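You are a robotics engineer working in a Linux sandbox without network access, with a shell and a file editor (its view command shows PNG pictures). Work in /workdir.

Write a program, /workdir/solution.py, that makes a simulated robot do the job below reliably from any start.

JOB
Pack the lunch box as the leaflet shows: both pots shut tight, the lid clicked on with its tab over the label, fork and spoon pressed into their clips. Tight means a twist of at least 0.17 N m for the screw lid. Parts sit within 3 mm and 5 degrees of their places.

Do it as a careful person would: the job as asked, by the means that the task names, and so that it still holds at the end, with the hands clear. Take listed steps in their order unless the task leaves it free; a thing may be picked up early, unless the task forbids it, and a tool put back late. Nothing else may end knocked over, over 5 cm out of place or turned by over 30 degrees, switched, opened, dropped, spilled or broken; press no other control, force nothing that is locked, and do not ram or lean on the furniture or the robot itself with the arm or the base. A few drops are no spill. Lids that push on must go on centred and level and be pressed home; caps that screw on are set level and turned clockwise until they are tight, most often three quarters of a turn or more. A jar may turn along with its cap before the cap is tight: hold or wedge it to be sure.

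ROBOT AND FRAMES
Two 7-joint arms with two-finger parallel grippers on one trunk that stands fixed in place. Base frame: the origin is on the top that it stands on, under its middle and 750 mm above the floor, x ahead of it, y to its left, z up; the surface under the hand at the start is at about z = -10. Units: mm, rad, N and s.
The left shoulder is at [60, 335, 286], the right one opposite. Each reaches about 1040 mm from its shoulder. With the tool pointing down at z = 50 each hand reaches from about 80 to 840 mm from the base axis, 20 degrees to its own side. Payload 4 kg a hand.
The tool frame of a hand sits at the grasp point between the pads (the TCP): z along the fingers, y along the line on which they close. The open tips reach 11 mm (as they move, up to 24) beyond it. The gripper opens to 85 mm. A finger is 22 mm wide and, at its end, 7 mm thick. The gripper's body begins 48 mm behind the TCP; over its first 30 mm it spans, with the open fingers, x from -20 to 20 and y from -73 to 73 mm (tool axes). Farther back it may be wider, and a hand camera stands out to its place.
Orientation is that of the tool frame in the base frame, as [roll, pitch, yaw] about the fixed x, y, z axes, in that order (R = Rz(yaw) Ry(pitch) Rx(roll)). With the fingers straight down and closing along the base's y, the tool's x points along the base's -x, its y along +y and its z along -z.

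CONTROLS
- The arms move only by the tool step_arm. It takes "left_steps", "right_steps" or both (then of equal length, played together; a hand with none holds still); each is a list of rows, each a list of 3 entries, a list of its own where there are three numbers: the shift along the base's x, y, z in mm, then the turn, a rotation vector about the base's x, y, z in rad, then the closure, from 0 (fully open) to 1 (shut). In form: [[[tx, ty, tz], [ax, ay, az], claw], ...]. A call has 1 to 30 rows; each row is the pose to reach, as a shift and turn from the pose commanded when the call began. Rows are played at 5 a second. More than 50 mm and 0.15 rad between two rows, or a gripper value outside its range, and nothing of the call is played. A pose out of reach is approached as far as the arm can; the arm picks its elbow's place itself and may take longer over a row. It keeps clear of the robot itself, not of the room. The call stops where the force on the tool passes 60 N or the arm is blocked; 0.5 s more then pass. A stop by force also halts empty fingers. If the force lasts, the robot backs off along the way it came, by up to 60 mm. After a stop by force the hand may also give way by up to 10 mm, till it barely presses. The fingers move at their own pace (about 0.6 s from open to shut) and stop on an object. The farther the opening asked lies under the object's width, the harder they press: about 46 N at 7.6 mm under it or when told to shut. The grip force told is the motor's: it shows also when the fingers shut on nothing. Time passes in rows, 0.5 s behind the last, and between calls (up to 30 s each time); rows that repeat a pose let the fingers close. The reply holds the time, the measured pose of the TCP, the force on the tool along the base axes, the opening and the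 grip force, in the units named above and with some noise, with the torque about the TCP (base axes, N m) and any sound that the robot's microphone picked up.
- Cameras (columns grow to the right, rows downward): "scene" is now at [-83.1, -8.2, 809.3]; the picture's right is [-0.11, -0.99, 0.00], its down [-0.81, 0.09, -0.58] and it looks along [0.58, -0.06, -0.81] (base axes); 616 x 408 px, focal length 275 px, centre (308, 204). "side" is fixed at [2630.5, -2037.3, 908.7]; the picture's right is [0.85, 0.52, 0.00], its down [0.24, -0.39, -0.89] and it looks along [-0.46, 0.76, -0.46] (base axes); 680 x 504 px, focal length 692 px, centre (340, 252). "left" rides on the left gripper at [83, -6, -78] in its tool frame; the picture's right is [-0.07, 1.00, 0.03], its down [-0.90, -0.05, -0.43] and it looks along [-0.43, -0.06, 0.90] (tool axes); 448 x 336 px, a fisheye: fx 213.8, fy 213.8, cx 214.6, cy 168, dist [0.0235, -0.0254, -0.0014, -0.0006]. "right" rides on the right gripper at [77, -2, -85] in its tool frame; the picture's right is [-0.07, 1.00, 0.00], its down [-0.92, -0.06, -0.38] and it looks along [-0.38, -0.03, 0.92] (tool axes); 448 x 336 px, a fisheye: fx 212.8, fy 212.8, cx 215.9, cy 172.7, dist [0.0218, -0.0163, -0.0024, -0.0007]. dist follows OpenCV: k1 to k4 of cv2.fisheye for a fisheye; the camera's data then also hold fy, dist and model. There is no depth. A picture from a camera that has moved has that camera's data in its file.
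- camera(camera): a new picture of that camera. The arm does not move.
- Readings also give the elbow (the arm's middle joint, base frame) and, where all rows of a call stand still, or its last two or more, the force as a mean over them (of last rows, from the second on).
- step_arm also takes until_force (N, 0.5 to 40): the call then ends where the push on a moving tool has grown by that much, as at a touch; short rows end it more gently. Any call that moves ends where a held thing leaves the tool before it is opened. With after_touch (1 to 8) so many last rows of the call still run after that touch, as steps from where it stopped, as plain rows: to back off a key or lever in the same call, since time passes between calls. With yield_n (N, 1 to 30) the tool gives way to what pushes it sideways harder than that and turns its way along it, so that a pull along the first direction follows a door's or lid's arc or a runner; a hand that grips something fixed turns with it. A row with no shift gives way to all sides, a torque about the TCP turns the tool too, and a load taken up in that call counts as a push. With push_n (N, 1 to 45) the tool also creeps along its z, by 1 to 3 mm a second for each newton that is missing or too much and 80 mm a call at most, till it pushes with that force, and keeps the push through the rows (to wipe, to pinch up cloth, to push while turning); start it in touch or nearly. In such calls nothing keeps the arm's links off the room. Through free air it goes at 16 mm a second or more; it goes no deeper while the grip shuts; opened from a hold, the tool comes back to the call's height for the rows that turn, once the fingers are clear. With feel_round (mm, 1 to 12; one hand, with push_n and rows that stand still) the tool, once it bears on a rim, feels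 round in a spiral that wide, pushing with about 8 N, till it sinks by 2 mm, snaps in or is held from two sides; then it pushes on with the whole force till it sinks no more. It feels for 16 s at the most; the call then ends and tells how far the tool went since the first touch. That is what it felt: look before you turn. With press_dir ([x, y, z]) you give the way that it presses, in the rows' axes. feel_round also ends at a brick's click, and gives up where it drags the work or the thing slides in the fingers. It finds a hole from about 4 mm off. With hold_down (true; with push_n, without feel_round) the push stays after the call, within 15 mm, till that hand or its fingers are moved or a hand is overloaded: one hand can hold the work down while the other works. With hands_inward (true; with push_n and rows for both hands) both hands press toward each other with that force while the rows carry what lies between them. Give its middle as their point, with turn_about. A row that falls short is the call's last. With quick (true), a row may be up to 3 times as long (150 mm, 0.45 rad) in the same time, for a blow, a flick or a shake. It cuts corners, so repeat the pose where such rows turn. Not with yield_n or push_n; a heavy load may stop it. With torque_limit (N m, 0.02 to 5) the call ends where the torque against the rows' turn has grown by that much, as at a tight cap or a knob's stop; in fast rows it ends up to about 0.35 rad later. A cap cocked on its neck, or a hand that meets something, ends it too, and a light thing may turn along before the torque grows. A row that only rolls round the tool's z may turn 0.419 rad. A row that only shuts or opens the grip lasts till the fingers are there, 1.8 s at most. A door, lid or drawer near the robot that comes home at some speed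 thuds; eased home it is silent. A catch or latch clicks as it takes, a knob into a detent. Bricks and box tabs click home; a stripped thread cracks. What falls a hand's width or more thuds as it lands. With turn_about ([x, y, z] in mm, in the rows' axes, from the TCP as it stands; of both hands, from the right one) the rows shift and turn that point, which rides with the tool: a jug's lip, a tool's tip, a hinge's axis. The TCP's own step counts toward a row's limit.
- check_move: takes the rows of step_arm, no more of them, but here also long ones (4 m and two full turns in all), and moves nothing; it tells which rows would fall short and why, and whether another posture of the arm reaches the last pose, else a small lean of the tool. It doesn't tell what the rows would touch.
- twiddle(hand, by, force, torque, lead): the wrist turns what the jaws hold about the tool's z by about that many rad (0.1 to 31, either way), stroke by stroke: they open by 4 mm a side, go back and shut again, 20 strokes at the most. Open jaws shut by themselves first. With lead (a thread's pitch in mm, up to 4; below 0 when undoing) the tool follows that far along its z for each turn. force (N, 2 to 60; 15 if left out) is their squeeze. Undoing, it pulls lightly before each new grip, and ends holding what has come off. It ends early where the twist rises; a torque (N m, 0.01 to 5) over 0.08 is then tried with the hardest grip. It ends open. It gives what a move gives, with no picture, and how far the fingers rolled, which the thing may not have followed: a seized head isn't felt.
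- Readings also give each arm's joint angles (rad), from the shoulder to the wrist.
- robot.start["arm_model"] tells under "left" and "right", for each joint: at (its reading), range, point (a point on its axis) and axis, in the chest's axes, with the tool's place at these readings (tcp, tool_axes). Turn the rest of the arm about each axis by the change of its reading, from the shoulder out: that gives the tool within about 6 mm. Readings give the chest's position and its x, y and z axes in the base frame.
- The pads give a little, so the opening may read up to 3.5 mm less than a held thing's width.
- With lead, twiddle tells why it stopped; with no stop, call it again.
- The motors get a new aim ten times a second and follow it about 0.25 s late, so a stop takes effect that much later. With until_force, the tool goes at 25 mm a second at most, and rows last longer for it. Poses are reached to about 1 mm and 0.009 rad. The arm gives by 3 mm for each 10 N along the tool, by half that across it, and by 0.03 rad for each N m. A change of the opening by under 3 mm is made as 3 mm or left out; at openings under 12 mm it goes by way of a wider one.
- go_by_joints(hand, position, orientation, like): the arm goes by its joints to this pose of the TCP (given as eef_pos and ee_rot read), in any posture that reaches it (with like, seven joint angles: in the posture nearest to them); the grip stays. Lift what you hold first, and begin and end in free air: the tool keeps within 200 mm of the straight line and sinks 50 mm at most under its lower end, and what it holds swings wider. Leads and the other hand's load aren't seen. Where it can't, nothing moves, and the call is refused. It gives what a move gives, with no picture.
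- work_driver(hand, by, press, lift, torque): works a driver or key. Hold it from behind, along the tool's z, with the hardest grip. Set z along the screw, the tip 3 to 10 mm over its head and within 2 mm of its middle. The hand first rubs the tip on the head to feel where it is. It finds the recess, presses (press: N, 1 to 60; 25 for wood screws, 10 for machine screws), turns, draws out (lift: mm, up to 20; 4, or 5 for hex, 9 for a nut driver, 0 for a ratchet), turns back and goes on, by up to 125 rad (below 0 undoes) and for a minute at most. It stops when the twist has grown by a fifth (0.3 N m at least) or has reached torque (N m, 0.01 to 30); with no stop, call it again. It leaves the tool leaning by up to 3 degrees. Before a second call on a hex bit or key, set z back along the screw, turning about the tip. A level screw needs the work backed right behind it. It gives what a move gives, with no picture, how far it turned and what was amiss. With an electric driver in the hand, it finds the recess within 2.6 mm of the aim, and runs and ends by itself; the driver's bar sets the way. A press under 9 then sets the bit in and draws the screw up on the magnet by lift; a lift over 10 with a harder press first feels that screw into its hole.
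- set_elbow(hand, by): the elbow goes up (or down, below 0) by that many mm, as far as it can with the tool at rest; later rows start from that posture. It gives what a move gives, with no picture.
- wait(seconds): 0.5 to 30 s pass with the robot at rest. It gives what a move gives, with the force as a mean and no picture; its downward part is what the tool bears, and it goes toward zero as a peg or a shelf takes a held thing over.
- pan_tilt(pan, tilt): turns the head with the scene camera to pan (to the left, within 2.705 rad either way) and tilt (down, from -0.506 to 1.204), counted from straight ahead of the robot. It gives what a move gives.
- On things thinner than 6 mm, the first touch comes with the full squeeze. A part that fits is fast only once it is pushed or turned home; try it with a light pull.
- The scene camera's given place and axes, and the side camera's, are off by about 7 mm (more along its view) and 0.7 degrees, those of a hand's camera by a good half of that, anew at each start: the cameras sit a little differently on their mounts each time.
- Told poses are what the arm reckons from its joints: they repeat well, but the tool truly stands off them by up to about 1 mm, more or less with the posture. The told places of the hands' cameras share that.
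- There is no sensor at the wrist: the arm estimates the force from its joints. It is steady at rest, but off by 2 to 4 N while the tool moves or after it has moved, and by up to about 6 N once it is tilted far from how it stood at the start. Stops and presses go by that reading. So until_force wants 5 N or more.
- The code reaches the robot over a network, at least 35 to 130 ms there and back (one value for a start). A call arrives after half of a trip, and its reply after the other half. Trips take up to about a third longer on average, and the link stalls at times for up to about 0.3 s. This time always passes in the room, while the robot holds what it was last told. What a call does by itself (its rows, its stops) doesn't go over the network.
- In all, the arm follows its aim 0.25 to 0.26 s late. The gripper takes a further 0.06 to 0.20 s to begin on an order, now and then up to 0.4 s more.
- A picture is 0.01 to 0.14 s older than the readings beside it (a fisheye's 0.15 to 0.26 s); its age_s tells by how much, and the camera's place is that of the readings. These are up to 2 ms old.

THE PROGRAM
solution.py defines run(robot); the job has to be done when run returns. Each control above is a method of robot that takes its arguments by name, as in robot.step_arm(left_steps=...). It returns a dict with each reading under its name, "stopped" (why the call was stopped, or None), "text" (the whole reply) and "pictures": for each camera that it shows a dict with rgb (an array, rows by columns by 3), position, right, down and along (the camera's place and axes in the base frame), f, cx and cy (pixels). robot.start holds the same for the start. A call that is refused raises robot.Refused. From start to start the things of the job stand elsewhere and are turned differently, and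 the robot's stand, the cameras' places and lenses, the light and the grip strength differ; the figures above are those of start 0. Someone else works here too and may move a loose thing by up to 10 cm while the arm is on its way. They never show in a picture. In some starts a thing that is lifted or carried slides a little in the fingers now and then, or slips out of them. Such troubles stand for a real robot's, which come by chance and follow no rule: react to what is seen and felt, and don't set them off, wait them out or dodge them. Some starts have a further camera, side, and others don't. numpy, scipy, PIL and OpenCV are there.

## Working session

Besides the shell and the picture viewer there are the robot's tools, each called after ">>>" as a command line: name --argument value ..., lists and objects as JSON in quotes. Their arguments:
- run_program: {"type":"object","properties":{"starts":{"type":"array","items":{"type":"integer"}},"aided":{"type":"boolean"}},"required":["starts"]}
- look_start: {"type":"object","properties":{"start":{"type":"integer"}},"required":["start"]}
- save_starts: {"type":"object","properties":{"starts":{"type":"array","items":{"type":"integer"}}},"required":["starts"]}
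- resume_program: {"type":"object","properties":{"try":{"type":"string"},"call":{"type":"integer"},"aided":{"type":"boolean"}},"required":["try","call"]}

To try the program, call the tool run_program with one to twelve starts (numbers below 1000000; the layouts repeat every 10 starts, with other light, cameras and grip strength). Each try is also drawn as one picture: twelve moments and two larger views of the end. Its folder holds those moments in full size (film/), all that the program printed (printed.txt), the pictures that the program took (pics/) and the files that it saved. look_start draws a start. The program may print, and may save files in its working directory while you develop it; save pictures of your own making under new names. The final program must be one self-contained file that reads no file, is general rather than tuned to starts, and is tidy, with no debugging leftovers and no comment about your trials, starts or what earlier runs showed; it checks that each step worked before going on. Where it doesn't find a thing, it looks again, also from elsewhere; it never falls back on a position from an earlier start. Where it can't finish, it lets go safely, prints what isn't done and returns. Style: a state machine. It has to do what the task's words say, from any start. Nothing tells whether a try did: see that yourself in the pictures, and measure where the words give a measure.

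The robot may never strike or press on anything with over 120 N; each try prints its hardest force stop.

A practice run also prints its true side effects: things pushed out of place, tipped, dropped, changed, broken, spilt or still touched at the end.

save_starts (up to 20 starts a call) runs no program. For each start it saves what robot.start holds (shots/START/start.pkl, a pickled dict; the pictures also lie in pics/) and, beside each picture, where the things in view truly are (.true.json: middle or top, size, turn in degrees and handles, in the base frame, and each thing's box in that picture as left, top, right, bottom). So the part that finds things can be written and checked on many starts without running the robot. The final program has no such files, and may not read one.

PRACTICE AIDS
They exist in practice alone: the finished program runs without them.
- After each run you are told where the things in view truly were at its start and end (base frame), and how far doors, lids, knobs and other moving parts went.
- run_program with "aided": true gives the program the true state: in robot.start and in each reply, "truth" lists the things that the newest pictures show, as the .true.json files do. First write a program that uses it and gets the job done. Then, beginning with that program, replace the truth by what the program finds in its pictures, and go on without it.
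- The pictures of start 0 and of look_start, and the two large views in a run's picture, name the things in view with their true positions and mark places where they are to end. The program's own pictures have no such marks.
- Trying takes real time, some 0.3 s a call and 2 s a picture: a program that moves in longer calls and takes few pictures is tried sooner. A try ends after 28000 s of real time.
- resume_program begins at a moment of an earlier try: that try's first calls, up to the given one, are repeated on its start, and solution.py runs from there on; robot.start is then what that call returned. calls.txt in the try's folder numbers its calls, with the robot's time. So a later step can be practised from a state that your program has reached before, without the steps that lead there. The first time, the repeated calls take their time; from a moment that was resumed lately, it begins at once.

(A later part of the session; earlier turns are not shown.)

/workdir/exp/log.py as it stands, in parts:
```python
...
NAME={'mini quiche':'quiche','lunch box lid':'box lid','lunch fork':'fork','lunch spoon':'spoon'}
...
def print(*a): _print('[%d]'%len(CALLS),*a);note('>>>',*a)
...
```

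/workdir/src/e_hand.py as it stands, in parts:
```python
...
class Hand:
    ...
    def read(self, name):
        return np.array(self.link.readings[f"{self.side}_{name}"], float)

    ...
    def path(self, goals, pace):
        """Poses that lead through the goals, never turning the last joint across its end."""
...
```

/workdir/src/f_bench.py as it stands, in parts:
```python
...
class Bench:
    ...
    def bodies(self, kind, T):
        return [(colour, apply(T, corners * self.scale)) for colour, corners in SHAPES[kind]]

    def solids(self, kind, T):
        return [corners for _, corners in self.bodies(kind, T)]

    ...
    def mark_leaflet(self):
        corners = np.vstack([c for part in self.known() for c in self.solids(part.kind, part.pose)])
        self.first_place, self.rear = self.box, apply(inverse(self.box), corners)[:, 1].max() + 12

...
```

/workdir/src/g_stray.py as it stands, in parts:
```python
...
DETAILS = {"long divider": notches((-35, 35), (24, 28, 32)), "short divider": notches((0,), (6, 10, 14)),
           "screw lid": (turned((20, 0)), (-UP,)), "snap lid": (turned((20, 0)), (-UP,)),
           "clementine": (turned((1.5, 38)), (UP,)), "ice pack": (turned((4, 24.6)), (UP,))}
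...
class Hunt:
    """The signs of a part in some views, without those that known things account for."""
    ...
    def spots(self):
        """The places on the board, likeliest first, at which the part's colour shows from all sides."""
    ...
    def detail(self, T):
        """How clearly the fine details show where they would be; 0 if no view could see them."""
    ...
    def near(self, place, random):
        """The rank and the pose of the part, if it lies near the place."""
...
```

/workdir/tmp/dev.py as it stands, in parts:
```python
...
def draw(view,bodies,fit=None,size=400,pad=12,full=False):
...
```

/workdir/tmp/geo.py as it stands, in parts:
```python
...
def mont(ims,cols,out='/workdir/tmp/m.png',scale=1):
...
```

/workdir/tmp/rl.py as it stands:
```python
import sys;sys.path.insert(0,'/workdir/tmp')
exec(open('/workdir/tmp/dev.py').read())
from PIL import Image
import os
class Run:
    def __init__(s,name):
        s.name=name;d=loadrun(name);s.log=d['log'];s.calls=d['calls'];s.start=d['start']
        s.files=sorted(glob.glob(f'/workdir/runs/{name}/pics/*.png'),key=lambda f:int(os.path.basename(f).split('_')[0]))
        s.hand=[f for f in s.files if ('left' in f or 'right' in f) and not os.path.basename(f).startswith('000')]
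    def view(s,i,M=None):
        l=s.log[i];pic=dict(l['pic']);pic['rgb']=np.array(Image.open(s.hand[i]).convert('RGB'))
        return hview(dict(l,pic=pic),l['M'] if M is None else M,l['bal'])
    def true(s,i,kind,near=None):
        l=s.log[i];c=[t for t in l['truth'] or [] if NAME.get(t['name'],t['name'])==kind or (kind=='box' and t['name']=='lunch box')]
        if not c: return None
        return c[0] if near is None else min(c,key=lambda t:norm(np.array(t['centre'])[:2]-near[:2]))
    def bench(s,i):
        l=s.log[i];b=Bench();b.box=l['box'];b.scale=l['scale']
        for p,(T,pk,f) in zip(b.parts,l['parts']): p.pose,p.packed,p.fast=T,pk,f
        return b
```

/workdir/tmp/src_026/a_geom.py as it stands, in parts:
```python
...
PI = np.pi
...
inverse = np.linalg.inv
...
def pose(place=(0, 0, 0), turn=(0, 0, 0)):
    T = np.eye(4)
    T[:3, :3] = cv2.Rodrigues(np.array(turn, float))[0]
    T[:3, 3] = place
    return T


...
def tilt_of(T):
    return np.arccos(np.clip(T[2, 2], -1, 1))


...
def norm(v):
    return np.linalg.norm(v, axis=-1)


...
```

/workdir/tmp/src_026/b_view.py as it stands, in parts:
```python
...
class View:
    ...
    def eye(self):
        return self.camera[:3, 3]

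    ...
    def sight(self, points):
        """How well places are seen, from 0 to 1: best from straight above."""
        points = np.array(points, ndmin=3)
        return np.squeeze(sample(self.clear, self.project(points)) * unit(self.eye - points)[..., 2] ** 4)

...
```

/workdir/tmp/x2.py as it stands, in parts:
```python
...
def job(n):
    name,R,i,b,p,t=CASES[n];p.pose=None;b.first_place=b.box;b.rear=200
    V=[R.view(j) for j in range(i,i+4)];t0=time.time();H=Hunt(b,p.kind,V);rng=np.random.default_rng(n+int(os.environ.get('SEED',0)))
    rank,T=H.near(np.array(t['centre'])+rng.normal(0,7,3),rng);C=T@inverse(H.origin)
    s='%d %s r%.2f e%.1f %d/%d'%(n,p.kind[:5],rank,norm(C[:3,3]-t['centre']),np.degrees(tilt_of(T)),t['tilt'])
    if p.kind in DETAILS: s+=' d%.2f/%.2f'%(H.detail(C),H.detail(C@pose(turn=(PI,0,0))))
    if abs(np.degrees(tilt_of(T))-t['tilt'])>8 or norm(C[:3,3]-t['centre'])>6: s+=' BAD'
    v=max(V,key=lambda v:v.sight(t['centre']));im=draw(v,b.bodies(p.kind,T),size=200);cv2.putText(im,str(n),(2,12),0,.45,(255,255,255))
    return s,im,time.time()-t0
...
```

>>> run_program --starts '[54,55,56,57]' --aided true

```text
start 54: the program ran to its end; ended at 1056 s after 586 calls; force stops 0; side effects: none; picture: runs/029_start54/film.png
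truly, at the start (base frame, mm): long divider middle [338.0, -110.0, 23.0], turned -79.0 degrees; short divider middle [590.0, -158.0, 23.0], turned 66.0 degrees; short divider middle [577.0, 19.0, 23.0], turned 78.0 degrees; dip pot middle [303.0, 221.0, 21.0], turned -1.0 degrees; raisin pot middle [316.0, 160.0, 21.0], turned 21.0 degrees; baking cup middle [491.0, 91.0, 14.0], turned 98.0 degrees; mini quiche middle [409.0, 247.0, 16.0], turned 137.0 degrees; baking cup middle [480.0, 175.0, 14.0], turned 98.0 degrees; mini quiche middle [469.0, 259.0, 16.0], turned 179.0 degrees; clementine middle [327.0, 92.0, 23.0], turned -62.0 degrees; ice pack middle [553.0, 169.0, 16.0], turned -121.0 degrees; snap lid middle [407.0, 176.0, 9.0], turned -25.0 degrees; screw lid middle [425.0, 70.0, 9.0], turned 131.0 degrees; lunch box lid middle [453.0, -332.0, 18.0], turned -87.0 degrees; lunch fork middle [572.0, -330.0, 15.0], turned -89.0 degrees; lunch spoon middle [629.0, -323.0, 15.0], turned 98.0 degrees
truly, at the end (base frame, mm): long divider middle [469.0, -86.0, 27.0], turned -83.0 degrees; short divider middle [464.0, -50.0, 27.0], turned 7.0 degrees; short divider middle [474.0, -122.0, 27.0], turned 7.0 degrees; dip pot middle [409.0, -10.0, 29.0], turned -78.0 degrees; raisin pot middle [316.0, 160.0, 21.0], turned 21.0 degrees; baking cup middle [490.0, 91.0, 14.0], turned 98.0 degrees; mini quiche middle [409.0, 247.0, 16.0], turned 137.0 degrees; baking cup middle [483.0, 147.0, 14.0], turned 81.0 degrees; mini quiche middle [488.0, 95.0, 27.0], turned 150.0 degrees; clementine middle [369.0, 43.0, 23.0], turned -65.0 degrees; ice pack middle [523.0, 53.0, 41.0], turned 150.0 degrees; snap lid middle [434.0, -91.0, 13.0], turned -24.0 degrees;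 screw lid middle [438.0, 64.0, 9.0], turned -94.0 degrees; lunch box lid middle [453.0, -332.0, 18.0], turned -87.0 degrees; lunch fork middle [556.0, -167.0, 59.0], turned 29.0 degrees; lunch spoon middle [629.0, -323.0, 15.0], turned 98.0 degrees
[586] Not done: raisin pot, dip pot, screw lid, snap lid, baking cup, baking cup, quiche, quiche, ice pack, clementine, box lid, fork, spoon

start 55: the program ran to its end; ended at 945 s after 449 calls; force stops 0; side effects: lb short1 was dropped, not set down; picture: runs/029_start55/film.png
truly, at the start (base frame, mm): long divider middle [327.0, -14.0, 25.0], turned -82.0 degrees; short divider middle [582.0, -90.0, 25.0], turned -59.0 degrees; short divider middle [570.0, 102.0, 25.0], turned -78.0 degrees; dip pot middle [424.0, 354.0, 23.0], turned 171.0 degrees; raisin pot middle [363.0, 317.0, 23.0], turned 3.0 degrees; baking cup middle [468.0, 180.0, 16.0], turned 98.0 degrees; mini quiche middle [300.0, 311.0, 18.0], turned 127.0 degrees; baking cup middle [456.0, 264.0, 16.0], turned 98.0 degrees; mini quiche middle [312.0, 137.0, 18.0], turned -159.0 degrees; clementine middle [308.0, 227.0, 25.0], turned -172.0 degrees; ice pack middle [529.0, 264.0, 18.0], turned 5.0 degrees; snap lid middle [382.0, 243.0, 11.0], turned 167.0 degrees; screw lid middle [403.0, 163.0, 11.0], turned -8.0 degrees; lunch box lid middle [439.0, -279.0, 20.0], turned -80.0 degrees; lunch fork middle [568.0, -249.0, 16.0], turned -70.0 degrees; lunch spoon middle [605.0, -246.0, 17.0], turned 102.0 degrees
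truly, at the end (base frame, mm): long divider middle [445.0, 2.0, 29.0], turned -82.0 degrees; short divider middle [588.0, -78.0, 13.0], turned -53.0 degrees; short divider middle [570.0, 102.0, 25.0], turned -78.0 degrees; dip pot middle [424.0, 354.0, 23.0], turned 171.0 degrees; raisin pot middle [363.0, 317.0, 23.0], turned 3.0 degrees; baking cup middle [468.0, 180.0, 16.0], turned 98.0 degrees; mini quiche middle [300.0, 311.0, 18.0], turned 127.0 degrees; baking cup middle [456.0, 264.0, 16.0], turned 98.0 degrees; mini quiche middle [312.0, 137.0, 18.0], turned -159.0 degrees; clementine middle [308.0, 227.0, 25.0], turned -172.0 degrees; ice pack middle [529.0, 264.0, 18.0], turned 5.0 degrees; snap lid middle [382.0, 243.0, 11.0], turned 167.0 degrees; screw lid middle [403.0, 163.0, 11.0], turned -8.0 degrees; lunch box lid middle [439.0, -279.0, 20.0], turned -80.0 degrees; lunch fork middle [568.0, -249.0, 16.0], turned -70.0 degrees; lunch spoon middle [605.0, -246.0, 17.0], turned 102.0 degrees
[118] CARRY: the short divider has slipped from the fingers
[166] HAND_OVER: go_by_joints was refused: it found no way there; nothing moved
[229] HAND_OVER: go_by_joints was refused: it found no way there; nothing moved
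[296] HAND_OVER: the fingers do not close on the short divider as they should
[364] HAND_OVER: the fingers do not close on the short divider as they should
[436] HAND_OVER: the fingers do not close on the short divider as they should
[447] Not done: short divider, short divider, raisin pot, dip pot, screw lid, snap lid, baking cup, baking cup, quiche, quiche, ice pack, clementine, box lid, fork, spoon

start 56: the program ran to its end; ended at 1101 s after 582 calls; force stops 0; side effects: none; picture: runs/029_start56/film.png
truly, at the start (base frame, mm): long divider middle [342.0, -123.0, 21.0], turned -53.0 degrees; short divider middle [559.0, -59.0, 21.0], turned 116.0 degrees; short divider middle [480.0, 109.0, 21.0], turned -50.0 degrees; dip pot middle [229.0, 200.0, 19.0], turned -152.0 degrees; raisin pot middle [187.0, 75.0, 19.0], turned 43.0 degrees; baking cup middle [371.0, 109.0, 13.0], turned 127.0 degrees; mini quiche middle [165.0, 157.0, 15.0], turned -122.0 degrees; baking cup middle [321.0, 175.0, 13.0], turned 127.0 degrees; mini quiche middle [393.0, 210.0, 15.0], turned -152.0 degrees; clementine middle [239.0, -7.0, 21.0], turned -141.0 degrees; ice pack middle [266.0, 253.0, 14.0], turned -38.0 degrees; snap lid middle [272.0, 122.0, 8.0], turned -16.0 degrees; screw lid middle [303.0, 43.0, 8.0], turned 32.0 degrees; lunch box lid middle [564.0, -274.0, 16.0], turned 133.0 degrees; lunch fork middle [649.0, -207.0, 13.0], turned 127.0 degrees; lunch spoon middle [700.0, -175.0, 13.0], turned 124.0 degrees
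truly, at the end (base frame, mm): long divider middle [436.0, -54.0, 25.0], turned -53.0 degrees; short divider middle [415.0, -26.0, 25.0], turned -143.0 degrees; short divider middle [458.0, -82.0, 25.0], turned 37.0 degrees; dip pot middle [231.0, 104.0, 23.0], turned -89.0 degrees; raisin pot middle [187.0, 75.0, 19.0], turned 43.0 degrees; baking cup middle [388.0, 102.0, 19.0], turned 113.0 degrees; mini quiche middle [334.0, 50.0, 15.0], turned -177.0 degrees; baking cup middle [432.0, 9.0, 30.0], turned 56.0 degrees; mini quiche middle [393.0, 210.0, 15.0], turned -152.0 degrees; clementine middle [365.0, -14.0, 30.0], turned -93.0 degrees; ice pack middle [393.0, 88.0, 25.0], turned -41.0 degrees; snap lid middle [387.0, -38.0, 30.0], turned -143.0 degrees; screw lid middle [429.0, -38.0, 49.0], turned 2.0 degrees; lunch box lid middle [564.0, -274.0, 16.0], turned 133.0 degrees; lunch fork middle [561.0, -119.0, 41.0], turned 127.0 degrees; lunch spoon middle [700.0, -175.0, 13.0], turned 124.0 degrees
[582] Not done: raisin pot, dip pot, screw lid, snap lid, baking cup, baking cup, quiche, quiche, ice pack, clementine, box lid, fork, spoon

start 57: the program ran to its end; ended at 1067 s after 588 calls; force stops 0; side effects: none; picture: runs/029_start57/film.png
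truly, at the start (base frame, mm): long divider middle [332.0, -60.0, 25.0], turned -86.0 degrees; short divider middle [600.0, -119.0, 25.0], turned -73.0 degrees; short divider middle [584.0, 47.0, 25.0], turned -58.0 degrees; dip pot middle [354.0, 110.0, 24.0], turned 37.0 degrees; raisin pot middle [459.0, 330.0, 24.0], turned 132.0 degrees; baking cup middle [493.0, 146.0, 17.0], turned 96.0 degrees; mini quiche middle [571.0, 245.0, 19.0], turned -143.0 degrees; baking cup middle [484.0, 232.0, 17.0], turned 96.0 degrees; mini quiche middle [319.0, 308.0, 19.0], turned 173.0 degrees; clementine middle [319.0, 234.0, 26.0], turned -167.0 degrees; ice pack middle [397.0, 321.0, 18.0], turned 103.0 degrees; snap lid middle [428.0, 133.0, 11.0], turned 33.0 degrees; screw lid middle [418.0, 201.0, 11.0], turned 175.0 degrees; lunch box lid middle [445.0, -287.0, 20.0], turned 86.0 degrees; lunch fork middle [582.0, -279.0, 17.0], turned -83.0 degrees; lunch spoon middle [620.0, -280.0, 17.0], turned 96.0 degrees
truly, at the end (base frame, mm): long divider middle [463.0, -31.0, 29.0], turned -84.0 degrees; short divider middle [466.0, -67.0, 29.0], turned -173.0 degrees; short divider middle [458.0, 5.0, 29.0], turned 6.0 degrees; dip pot middle [346.0, 86.0, 28.0], turned 92.0 degrees; raisin pot middle [459.0, 330.0, 24.0], turned 132.0 degrees; baking cup middle [468.0, 142.0, 31.0], turned 105.0 degrees; mini quiche middle [534.0, 113.0, 19.0], turned -120.0 degrees; baking cup middle [441.0, 138.0, 34.0], turned -26.0 degrees; mini quiche middle [319.0, 308.0, 19.0], turned 173.0 degrees; clementine middle [417.0, 42.0, 29.0], turned 89.0 degrees; ice pack middle [421.0, 141.0, 20.0], turned 130.0 degrees; snap lid middle [431.0, -15.0, 33.0], turned 22.0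 degrees; screw lid middle [504.0, -91.0, 15.0], turned 86.0 degrees; lunch box lid middle [445.0, -287.0, 20.0], turned 86.0 degrees; lunch fork middle [572.0, -167.0, 17.0], turned -4.0 degrees; lunch spoon middle [619.0, -280.0, 17.0], turned 95.0 degrees
[588] Not done: raisin pot, dip pot, screw lid, snap lid, baking cup, baking cup, quiche, quiche, ice pack, clementine, box lid, fork, spoon
```

```bash
cd /workdir && cat > tmp/cases.py <<'E'
import os;os.environ['OMP_NUM_THREADS']='1';os.environ['OPENBLAS_NUM_THREADS']='1'
exec(open('/workdir/tmp/rl.py').read())
cv2.setNumThreads(0)
from multiprocessing import Pool
def cases():
    for f in sorted(glob.glob('/workdir/runs/02[89]_*')):
        name=os.path.basename(f);R=Run(name);L=R.log;old=[]
        i0=[i for i,l in enumerate(L) if l['state']=='locate'][0];b0=R.bench(i0);b0.mark_leaflet()
        for i,l in enumerate(L):
            if l['state']=='search' and L[i-1]['state']!='search' and i+8<=len(L):
                b=R.bench(i);b.first_place,b.rear=b0.first_place,b0.rear;p=b.parts[l['part']];p.pose=None
                at=np.mean([L[j]['tcp'][:3,3] for j in range(i,i+4)],0)
                c=[t for j in range(i,i+8) for t in L[j]['truth'] if NAME.get(t['name'],t['name'])==p.kind]
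                if c and not (name=='029_start55' and len(old)>0): old.append(1);yield name,R,i,b,p,min(c,key=lambda t:norm(at[:2]-t['centre'][:2]))
CASES=sorted(cases(),key=lambda r:r[4].kind)
E
cat > tmp/x3.py <<'E'
exec(open('/workdir/tmp/cases.py').read())
def job(n):
    name,R,i,b,p,t=CASES[n];t0=time.time()
    S=list(Hunt(b,p.kind,[R.view(j) for j in range(i-8,i)]).spots())
    e=[norm(s[:2]-t['centre'][:2]) for s in S];lim=np.ptp(np.vstack(b.solids(p.kind,np.eye(4)))[:,0])/2
    return '%d %s %s z%d'%(n,p.kind[:5],' '.join('%d'%x for x in e),S[np.argmin(e)][2]-t['centre'][2]) if e[0]>lim or abs(S[0][2]-t['centre'][2])>18 else '',time.time()-t0
with Pool(2) as pool: O=pool.map(job,[int(a) for a in sys.argv[1:]] or range(len(CASES)),1)
print(len(O),' | '.join(o[0] for o in O if o[0]),np.mean([o[1] for o in O]))
E
cat > tmp/x4.py <<'E'
exec(open('/workdir/tmp/cases.py').read())
def job(n):
    name,R,i,b,p,t=CASES[n]
    V=[R.view(j) for j in range(i,i+8)];t0=time.time();H=Hunt(b,p.kind,V);rng=np.random.default_rng(n+int(os.environ.get('SEED',0)))
    rank,T=H.near(np.array(t['centre'])+rng.normal(0,7,3),rng);C=T@inverse(H.origin)
    s='%d %s r%.2f e%.0f %d/%d'%(n,p.kind[:5],rank,norm(C[:3,3]-t['centre']),np.degrees(tilt_of(T)),t['tilt'])
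    if p.kind in DETAILS: s+=' d%.2f/%.2f'%(H.detail(C),H.detail(C@pose(turn=(PI,0,0))))
    if abs(np.degrees(tilt_of(T))-t['tilt'])>8 or norm(C[:3,3]-t['centre'])>6: s+=' BAD'
    v=max(V,key=lambda v:v.sight(t['centre']));im=draw(v,b.bodies(p.kind,T),size=200);cv2.putText(im,str(n),(2,12),0,.45,(255,255,255))
    return s,im,time.time()-t0
with Pool(2) as pool: O=pool.map(job,[int(a) for a in sys.argv[1:]] or range(len(CASES)),1)
print(' | '.join(o[0] for o in O if 'BAD' in o[0] or len(O)<25 or os.environ.get('ALL')),'%.1fs'%np.mean([o[2] for o in O]),sum('BAD' in o[0] for o in O),'bad');mont([o[1] for o in O if 'BAD' in o[0] or len(O)<19] or [O[0][1]],6)
E
python3 tmp/x3.py; ALL=1 python3 tmp/x4.py
```

```text
69 3 box l 103 106 109 z-44 | 4 box l 104 120 105 z-45 | 5 box l 102 103 102 z-22 | 6 box l 112 105 367 z-44 | 7 box l 104 106 108 z-38 | 8 box l 116 116 70 z-20 | 21 fork 332 37 232 z-7 | 22 fork 195 45 71 z-4 | 24 fork 316 44 47 z9 | 26 fork 378 121 22 z20 | 27 fork 286 42 28 z-11 | 33 long  350 59 10 z6 | 36 long  266 426 284 z-21 | 55 snap  10 300 371 z21 | 63 spoon 37 32 92 z-12 | 67 spoon 32 38 90 z24 0.6789127087247544
0 bakin r1.68 e2 1/1 | 1 bakin r1.11 e47 12/76 BAD | 2 bakin r1.07 e1 3/6 | 3 box l r1.49 e4 17/17 | 4 box l r1.55 e5 16/16 | 5 box l r1.45 e5 6/6 | 6 box l r1.57 e3 12/13 | 7 box l r1.56 e5 19/19 | 8 box l r1.39 e4 6/7 | 9 cleme r1.55 e2 5/0 d0.31/0.00 | 10 cleme r1.09 e0 25/91 d0.06/0.00 BAD | 11 cleme r1.53 e1 6/0 d0.35/0.00 | 12 dip p r0.84 e4 144/83 BAD | 13 dip p r1.46 e1 83/83 | 14 dip p r1.38 e1 82/83 | 15 dip p r0.82 e2 5/83 BAD | 16 dip p r0.88 e6 135/83 BAD | 17 dip p r0.79 e4 121/83 BAD | 18 dip p r0.67 e2 4/83 BAD | 19 dip p r1.50 e1 83/84 | 20 dip p r1.45 e1 83/83 | 21 fork r1.52 e2 173/5 BAD | 22 fork r1.08 e1 39/180 BAD |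 23 fork r0.78 e62 175/97 BAD | 24 fork r1.44 e1 174/6 BAD | 25 fork r1.71 e2 178/0 BAD | 26 fork r1.64 e2 141/37 BAD | 27 fork r1.71 e2 170/7 BAD | 28 ice p r1.59 e1 64/65 d0.26/0.00 | 29 ice p r1.72 e1 8/9 d0.26/0.00 | 30 ice p r0.83 e2 10/3 d0.17/0.00 | 31 long  r0.50 e22 66/0 d0.11/0.08 BAD | 32 long  r1.93 e1 90/91 d1.25/0.01 | 33 long  r1.27 e1 0/0 d0.63/0.23 | 34 long  r1.19 e1 0/0 d0.61/0.16 | 35 long  r1.31 e1 0/0 d0.57/0.19 | 36 long  r0.88 e1 4/5 d0.63/0.24 | 37 quich r0.95 e5 12/75 BAD | 38 quich r1.65 e1 0/0 | 39 quich r1.29 e0 0/0 | 40 raisi r1.00 e1 149/83 BAD | 41 raisi r1.25 e2 178/180 | 42 raisi r1.52 e1 135/137 | 43 raisi r1.46 e1 83/84 | 44 raisi r0.90 e3 164/83 BAD | 45 raisi r1.27 e1 49/50 | 46 screw r1.86 e2 179/180 d0.36/0.00 | 47 screw r1.86 e1 179/0 d0.07/0.00 BAD | 48 screw r1.62 e1 178/0 d0.08/0.00 BAD | 49 short r1.92 e1 96/96 d0.52/0.02 | 50 short r1.12 e1 179/0 d0.84/0.62 BAD | 51 short r1.93 e0 93/93 d1.50/0.02 | 52 short r1.97 e1 89/90 d0.90/0.03 | 53 short r1.97 e1 89/90 d0.55/0.03 | 54 snap  r1.72 e1 178/180 d0.30/0.00 | 55 snap  r1.43 e0 157/21 d0.08/0.00 BAD | 56 snap  r1.54 e1 169/0 d0.08/0.00 BAD | 57 snap  r1.81 e0 161/18 d0.07/0.00 BAD | 58 snap  r1.92 e1 169/12 d0.04/0.00 BAD | 59 snap  r1.90 e1 179/0 d0.06/0.00 BAD | 60 snap  r1.48 e2 178/180 d0.36/0.00 | 61 snap  r1.60 e1 126/53 d0.07/0.00 BAD | 62 snap  r1.55 e1 121/58 d0.10/0.00 BAD | 63 spoon r1.60 e1 16/17 | 64 spoon r1.51 e1 33/32 | 65 spoon r0.43 e5 100/0 BAD | 66 spoon r1.68 e1 12/12 | 67 spoon r1.61 e1 26/27 | 68 spoon r1.49 e1 5/0 1.7s 29 bad
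```

View /workdir/tmp/m.png

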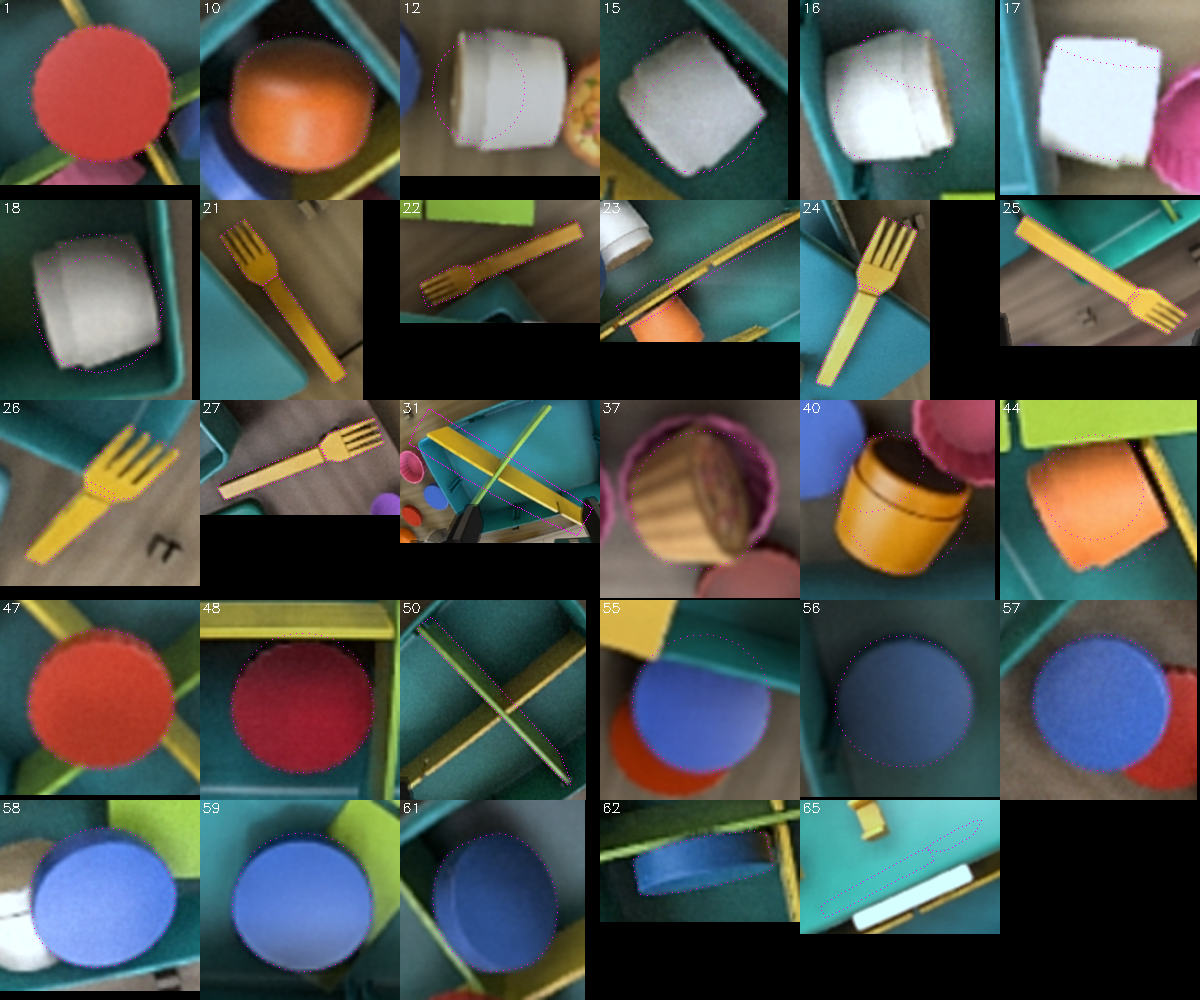

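```bash
cd /workdir && ls src exp && wc src/*.py && cat build.sh && cat src/a_geom.py src/b_view.py
```

```text
exp:
collect.py
drops.py
drops2.py
e1.py
e2.py
e3.py
e4.py
e5.py
e6.py
lib.py
log.py
only.py
rim.py
soft.py
stop.py

src:
a_geom.py
b_view.py
c_kinds.py
e_hand.py
f_bench.py
g_stray.py
h_packer.py
z_run.py
  115   486  3279 src/a_geom.py
  195  1371 10719 src/b_view.py
  159  1295  9139 src/c_kinds.py
  304  1616 13567 src/e_hand.py
  287  1857 14683 src/f_bench.py
  166  1156  9494 src/g_stray.py
  551  2953 27013 src/h_packer.py
    4     3    42 src/z_run.py
 1781 10737 87936 total
#!/bin/bash
# build.sh [experiment files]
cd /workdir; cat src/[a-z]_*.py "$@" > solution.py && python3 -m py_compile solution.py; python3 -m pyflakes solution.py 2>/dev/null | grep -v "redefinition\|imported but" | head; date
"""Packs the lunch box in the order of its leaflet.

A state machine (Packer) takes each part through locate, grasp, carry, seat, release, fasten and
check. All places come from the cameras: the known shapes of the set are searched for by colour
and then fitted to the edges in the pictures of the hand cameras, which are first calibrated on
the box itself. Seats, snaps and the twist of the screw lid are checked by touch and by sound.
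"""

import time
from collections import namedtuple
from enum import Enum, auto
from functools import lru_cache
from itertools import product
from operator import itemgetter

import cv2
import numpy as np
from scipy.ndimage import gaussian_filter
from scipy.spatial import ConvexHull, cKDTree
from scipy.spatial.transform import Rotation

PI = np.pi
UP = np.array([0.0, 0.0, 1.0])
LEVERS = np.array([1, 1, 1, 100, 100, 100])  # weigh the turn of a step against its shift
first_item = itemgetter(0)
inverse = np.linalg.inv


# ---------------------------------------------------------------------------
# Geometry. A pose is a 4 x 4 matrix, in mm.
# ---------------------------------------------------------------------------

def pose(place=(0, 0, 0), turn=(0, 0, 0)):
    T = np.eye(4)
    T[:3, :3] = cv2.Rodrigues(np.array(turn, float))[0]
    T[:3, 3] = place
    return T


def level(place, yaw=0.0):
    return pose(place, (0, 0, yaw))


def hand_pose(place, yaw):
    """Fingers straight down, the camera standing out in the direction yaw."""
    return level(place, yaw) @ pose(turn=(PI, 0, 0))


def raised(T, by):
    return pose((0, 0, by)) @ T


def at_height(T, z):
    return raised(T, z - T[2, 3])


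def nudged(T, step):
    """T shifted by step[:3] and turned about its origin by step[3:], in base axes."""
    N = pose(T[:3, 3] + step[:3], step[3:6])
    N[:3, :3] = N[:3, :3] @ T[:3, :3]
    return N


def difference(A, B):
    """The step for which nudged(A, step) is B."""
    turn = Rotation.from_matrix(B[:3, :3] @ A[:3, :3].T).as_rotvec()
    return np.r_[B[:3, 3] - A[:3, 3], turn]


def apply(T, points):
    return np.asarray(points, float) @ T[:3, :3].T + T[:3, 3]


def yaw_of(T):
    return np.arctan2(T[1, 0], T[0, 0])


def tilt_of(T):
    return np.arccos(np.clip(T[2, 2], -1, 1))


def wrap(angle, period=2 * PI):
    return (angle + period / 2) % period - period / 2


def norm(v):
    return np.linalg.norm(v, axis=-1)


def unit(v):
    return v / (norm(v)[..., None] + 1e-12)


def ramp(v, zero, one):
    return np.clip((v - zero) / (one - zero), 0, 1)


def block(xs, ys, zs):
    return np.array([[x, y, z] for x in xs for y in ys for z in zs], float)


def turned(*profile):
    """Corner points of a body of revolution, from (radius, height) pairs."""
    a = np.arange(40) * PI / 20
    return np.vstack([np.c_[r * np.cos(a), r * np.sin(a), np.full(40, z)] for r, z in profile])


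def rounded(half_x, half_y, radius, z):
    """Corner points of a rectangle with round corners."""
    points = []
    for k, (sx, sy) in enumerate(((1, 1), (-1, 1), (-1, -1), (1, -1))):
        for a in (k + np.linspace(0, 1, 5)) * PI / 2:
            points.append((sx * (half_x - radius) + radius * np.cos(a),
                           sy * (half_y - radius) + radius * np.sin(a), z))
    return np.array(points)


# ---------------------------------------------------------------------------
# Pictures
# ---------------------------------------------------------------------------

# Middle and half width of the hue in degrees; the saturations from doubtful to sure.
HUES = {"teal": (173, 36, 0.20, 0.36), "yellow": (50, 19, 0.20, 0.65), "green": (88, 25, 0.27, 0.45),
        "orange": (25, 15, 0.42, 0.70), "pink": (336, 30, 0.22, 0.38), "red": (359, 21, 0.35, 0.52),
        "blue": (218, 22, 0.26, 0.42), "ice": (208, 22, 0.14, 0.30), "purple": (276, 28, 0.14, 0.30),
        "crust": (44, 22, 0.25, 0.75)}


class View:
    """A picture with its camera. `camera` maps (right, down, along) to the base frame."""

    def __init__(self, picture, mount_error=np.eye(4), balance=1.0):
        self.rgb = np.float32(picture["rgb"] / 255 * balance)
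        self.tints = self.rgb - 0.9 * cv2.cvtColor(self.rgb, cv2.COLOR_RGB2GRAY)[..., None]
        self.told = pose(picture["position"])
        axes = np.array([picture["right"], picture["down"], picture["along"]], float).T
        self.told[:3, :3] = Rotation.from_matrix(axes).as_matrix()
        self.camera = self.told @ mount_error
        self.focal = np.array([picture["f"], picture.get("fy", picture["f"])], float)
        self.centre = np.array([picture["cx"], picture["cy"]], float) - 0.5
        self.dist = picture["dist"] if picture.get("model") == "fisheye" else None
        lit = (cv2.blur(self.rgb.max(2), (3, 3)) > 0.035).astype(np.uint8)
        lit = cv2.morphologyEx(lit, cv2.MORPH_CLOSE, np.ones((15, 15), np.uint8))
        self.clear = self.lit = cv2.erode(lit, np.ones((7, 7), np.uint8)).astype(np.float32)
        self.hsv = cv2.split(cv2.cvtColor(cv2.GaussianBlur(self.rgb, (0, 0), 0.6), cv2.COLOR_RGB2HSV))
        hue, saturation, _ = self.hsv
        self.shades = np.intp(hue / 10) * (saturation > 0.15) * 6 + np.intp(saturation * 5.9)
        self.blown = picture["rgb"].max(2) > 248
        self.masks = {}

    @property
    def eye(self):
        return self.camera[:3, 3]

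    def project(self, points):
        c = (np.asarray(points, float) - self.eye) @ self.camera[:3, :3]
        if self.dist is None:
            return self.centre + self.focal * c[..., :2] / np.maximum(c[..., 2:], 1)
        r = np.hypot(c[..., 0], c[..., 1]) + 1e-9
        angle = np.minimum(np.arctan2(r, c[..., 2]), 1.45)
        bent = angle * np.polyval([*self.dist[::-1], 1], angle * angle)
        return self.centre + self.focal * c[..., :2] * (bent / r)[..., None]

    def sight(self, points):
        """How well places are seen, from 0 to 1: best from straight above."""
        points = np.array(points, ndmin=3)
        return np.squeeze(sample(self.clear, self.project(points)) * unit(self.eye - points)[..., 2] ** 4)

    def mask(self, colour):
        """How much each pixel looks like the colour, from 0 to 1."""
        if colour not in self.masks:
            hue, saturation, value = self.hsv
            if colour == "white":
                m = ramp(np.log(value + 0.01) - 3 * saturation, -2, -0.3)
            elif colour == "dark":
                m = ramp(saturation, 0.55, 0.4) * ramp(value, 0.55, 0.25)
            else:
                middle, half, doubtful, sure = HUES[colour]
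                glare = np.clip(value / np.median(value[self.clear > 0]), 1, 1.6)  # pales a colour
                m = (ramp(abs(wrap(hue - middle, 360)) - 9 * (glare - 1), half + 4, half - 4)
                     * ramp(saturation * glare ** 2, doubtful, sure) * ramp(value, 0.06, 0.14))
            self.masks[colour] = m.astype(np.float32)
        return self.masks[colour]

    def outline(self, corners, spacing=2.5):
        """Points on the outline of a convex body: two corners each and the share of the second."""
        rays = corners - self.eye
        ahead = unit(unit(rays).mean(0))
        across = unit(np.cross(ahead, self.camera[:3, 1] + 0.01 * self.camera[:3, 0]))
        flat = rays @ np.c_[across, np.cross(ahead, across)] / np.maximum(rays @ ahead, 1)[:, None]
        i = cv2.convexHull(np.float32(flat * 200), returnPoints=False)[:, 0]
        j = np.roll(i, -1)
        run = np.r_[0, np.cumsum(norm(unit(rays[i]) - unit(rays[j])) * self.focal[0] + 1e-9)]
        at = np.arange(min(spacing, run[-1]) / 2, run[-1], spacing)
        k = np.searchsorted(run, at) - 1
        t = (at - run[k]) / (run[k + 1] - run[k])
        near, far = norm(rays[i[k]]), norm(rays[j[k]])
        return i[k], j[k], (t * near / (t * near + (1 - t) * far))[:, None]

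    def cover(self, bodies, margin=0):
        """The pixels that these convex bodies cover."""
        covered = np.zeros(self.clear.shape, np.uint8)
        for corners in bodies:
            i, j, t = self.outline(corners)
            line = self.project(corners[i] * (1 - t) + corners[j] * t)
            cv2.fillPoly(covered, [np.int32(np.round(line * 8))], 1, shift=3)
        kernel = np.ones((2 * abs(margin) + 1,) * 2, np.uint8)
        return (cv2.dilate if margin > 0 else cv2.erode)(covered, kernel)

    def likeness(self, colour, corners, clear):
        """How much each pixel looks like a body: by its usual colour, and by the shades that lie
        inside its outline rather than around it. Also gives how much of the inside has the colour."""
        inside, rim, wide = (self.cover([corners], margin) * clear > 0.5 for margin in (-2, 2, 14))
        own, other = (np.bincount(self.shades[area], minlength=37 * 6) / (area.sum() + 20)
                      for area in (inside, wide & ~rim))
        learnt = np.float32((own + 0.001) / (own + other + 0.002))[self.shades]
        if colour == "white":
            learnt += 5 * np.log(self.hsv[2] + 0.05)
        return self.mask(colour) + learnt, np.maximum(self.mask(colour), 0.3 * self.blown)[inside]


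def sample(image, pixels):
    pixels = np.float32(pixels)
    return cv2.remap(image, pixels[..., 0], pixels[..., 1], cv2.INTER_LINEAR)


def find_edges(image, clear, likeness, pixels, normals, reach):
    """Where the likeness ends along each outward normal: offsets in pixels, found, visible."""
    s = np.arange(-reach - 4, reach + 4.1, 0.5)
    line = pixels[:, None] + s[None, :, None] * normals[:, None]
    side = (normals[:, ::-1] * (0.9, -0.9))[:, None]
    rgb = sum(sample(image, line + k * side) for k in (-1, 0, 1)) / 3
    mask = sum(sample(likeness, line + k * side) for k in (-1, 0, 1)) / 3
    free = sample(clear, line) > 0.99
    k = np.arange(8, len(s) - 8)
    fall = sum(mask[:, k - d] - mask[:, k + d] for d in (2, 3, 4, 5)) / 4
    slope = norm(rgb[:, k + 1] - rgb[:, k - 1])
    score = fall * np.sqrt(slope) * np.exp(-0.5 * (s[k] / reach) ** 2)
    score *= free[:, k - 4] & free[:, k] & free[:, k + 4]
    best = score.argmax(1)
    rows = np.arange(len(pixels))
    around = rgb[rows[:, None], k[best][:, None] + np.arange(-4, 5)]
    change = unit(around[:, 6:].mean(1) - around[:, :3].mean(1))
    weight = np.maximum(((around[:, 2:] - around[:, :-2]) * change[:, None]).sum(2), 0) ** 2 + 1e-12
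    offset = s[k[best]] + weight @ np.arange(-1.5, 1.6, 0.5) / weight.sum(1)
    found = (fall[rows, best] > 0.25) & (slope[rows, best] > 0.02) & (score[rows, best] > 0)
    return offset, found, free[:, len(s) // 2]


class Fit:
    """Parameters of a shape, fitted so that its outlines lie on the edges in some views.

    build(x, view) gives the shape as (colour, corners) of convex bodies; those without a colour
    are clear. The bodies from hidden(view) hide it. `leeway` is how far each parameter is expected
    to be off; 0 keeps it fixed. `tint` is the share of the inside that has the right colour; `merit`
    that of the visible outline that has an edge at its place, and less where the tint is low."""

    def __init__(self, build, start, leeway, views, reaches, hidden=lambda view: []):
        self.build, self.views, self.x = build, views, np.array(start, float)
        start, leeway = self.x.copy(), np.array(leeway, float)
        steps = np.diag(leeway)[leeway > 0]
        clear = [view.clear * (1 - view.cover(hidden(view))) for view in views]
        u = np.zeros(len(steps))
        self.merit = self.tint = 0.0
        for reach in reaches:
            self.pair_up(views, clear, reach)
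            if sum(len(p[2]) for p in self.pairs) < 8:
                return
            slopes = np.array([(self.misses(self.x + 0.01 * d) - self.misses(self.x)) / 0.01
                               for d in steps]).T
            miss, before = self.misses(self.x), u
            for scale in np.geomspace(reach, max(reach / 5, 0.45), 8):
                weight = 1 / (1 + ((miss + slopes @ (u - before)) / scale) ** 2) ** 1.5
                normal = slopes.T @ (slopes * weight[:, None]) + np.eye(len(u))
                u = np.linalg.solve(normal, slopes.T @ (weight * (slopes @ before - miss)))
            self.x = start + u @ steps
        support = (abs(self.misses(self.x)) < 1.1).sum() / max(self.visible, 20)
        self.tint = np.mean(self.tints + [0.5] * 5)
        self.merit = support * ramp(self.tint, 0.03, 0.3)

    def pair_up(self, views, clear, reach):
        self.pairs, self.tints, self.visible = [], [], 0
        for view, free in zip(views, clear):
            bodies = self.build(self.x, view)
            for n, (colour, corners) in enumerate(bodies):
                if colour is None:
                    continue
                i, j, t = view.outline(corners)
                points = corners[i] * (1 - t) + corners[j] * t
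                pixels = view.project(points)
                along = unit(view.project(points + 0.1 * unit(corners[j] - corners[i])) - pixels)
                normals = along[:, ::-1] * (1, -1)
                others = [b for m, (c, b) in enumerate(bodies) if m != n and c == colour]
                own = free * (1 - view.cover(others)) if others else free
                likeness, tints = view.likeness(colour, corners, own)
                self.tints.extend(tints)
                image = view.tints if colour in HUES else view.rgb
                offset, ok, visible = find_edges(image, own, likeness, pixels, normals, reach)
                edges = pixels + offset[:, None] * normals
                self.pairs.append((view, n, i[ok], j[ok], t[ok], edges[ok], normals[ok]))
                self.visible += visible.sum()

    def misses(self, x):
        bodies = {view: self.build(x, view) for view in self.views}
        out = []
        for view, n, i, j, t, edges, normals in self.pairs:
            corners = bodies[view][n][1]
            pixels = view.project(corners[i] * (1 - t) + corners[j] * t)
            out.append(((pixels - edges) * normals).sum(1))
        return np.concatenate(out)
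```

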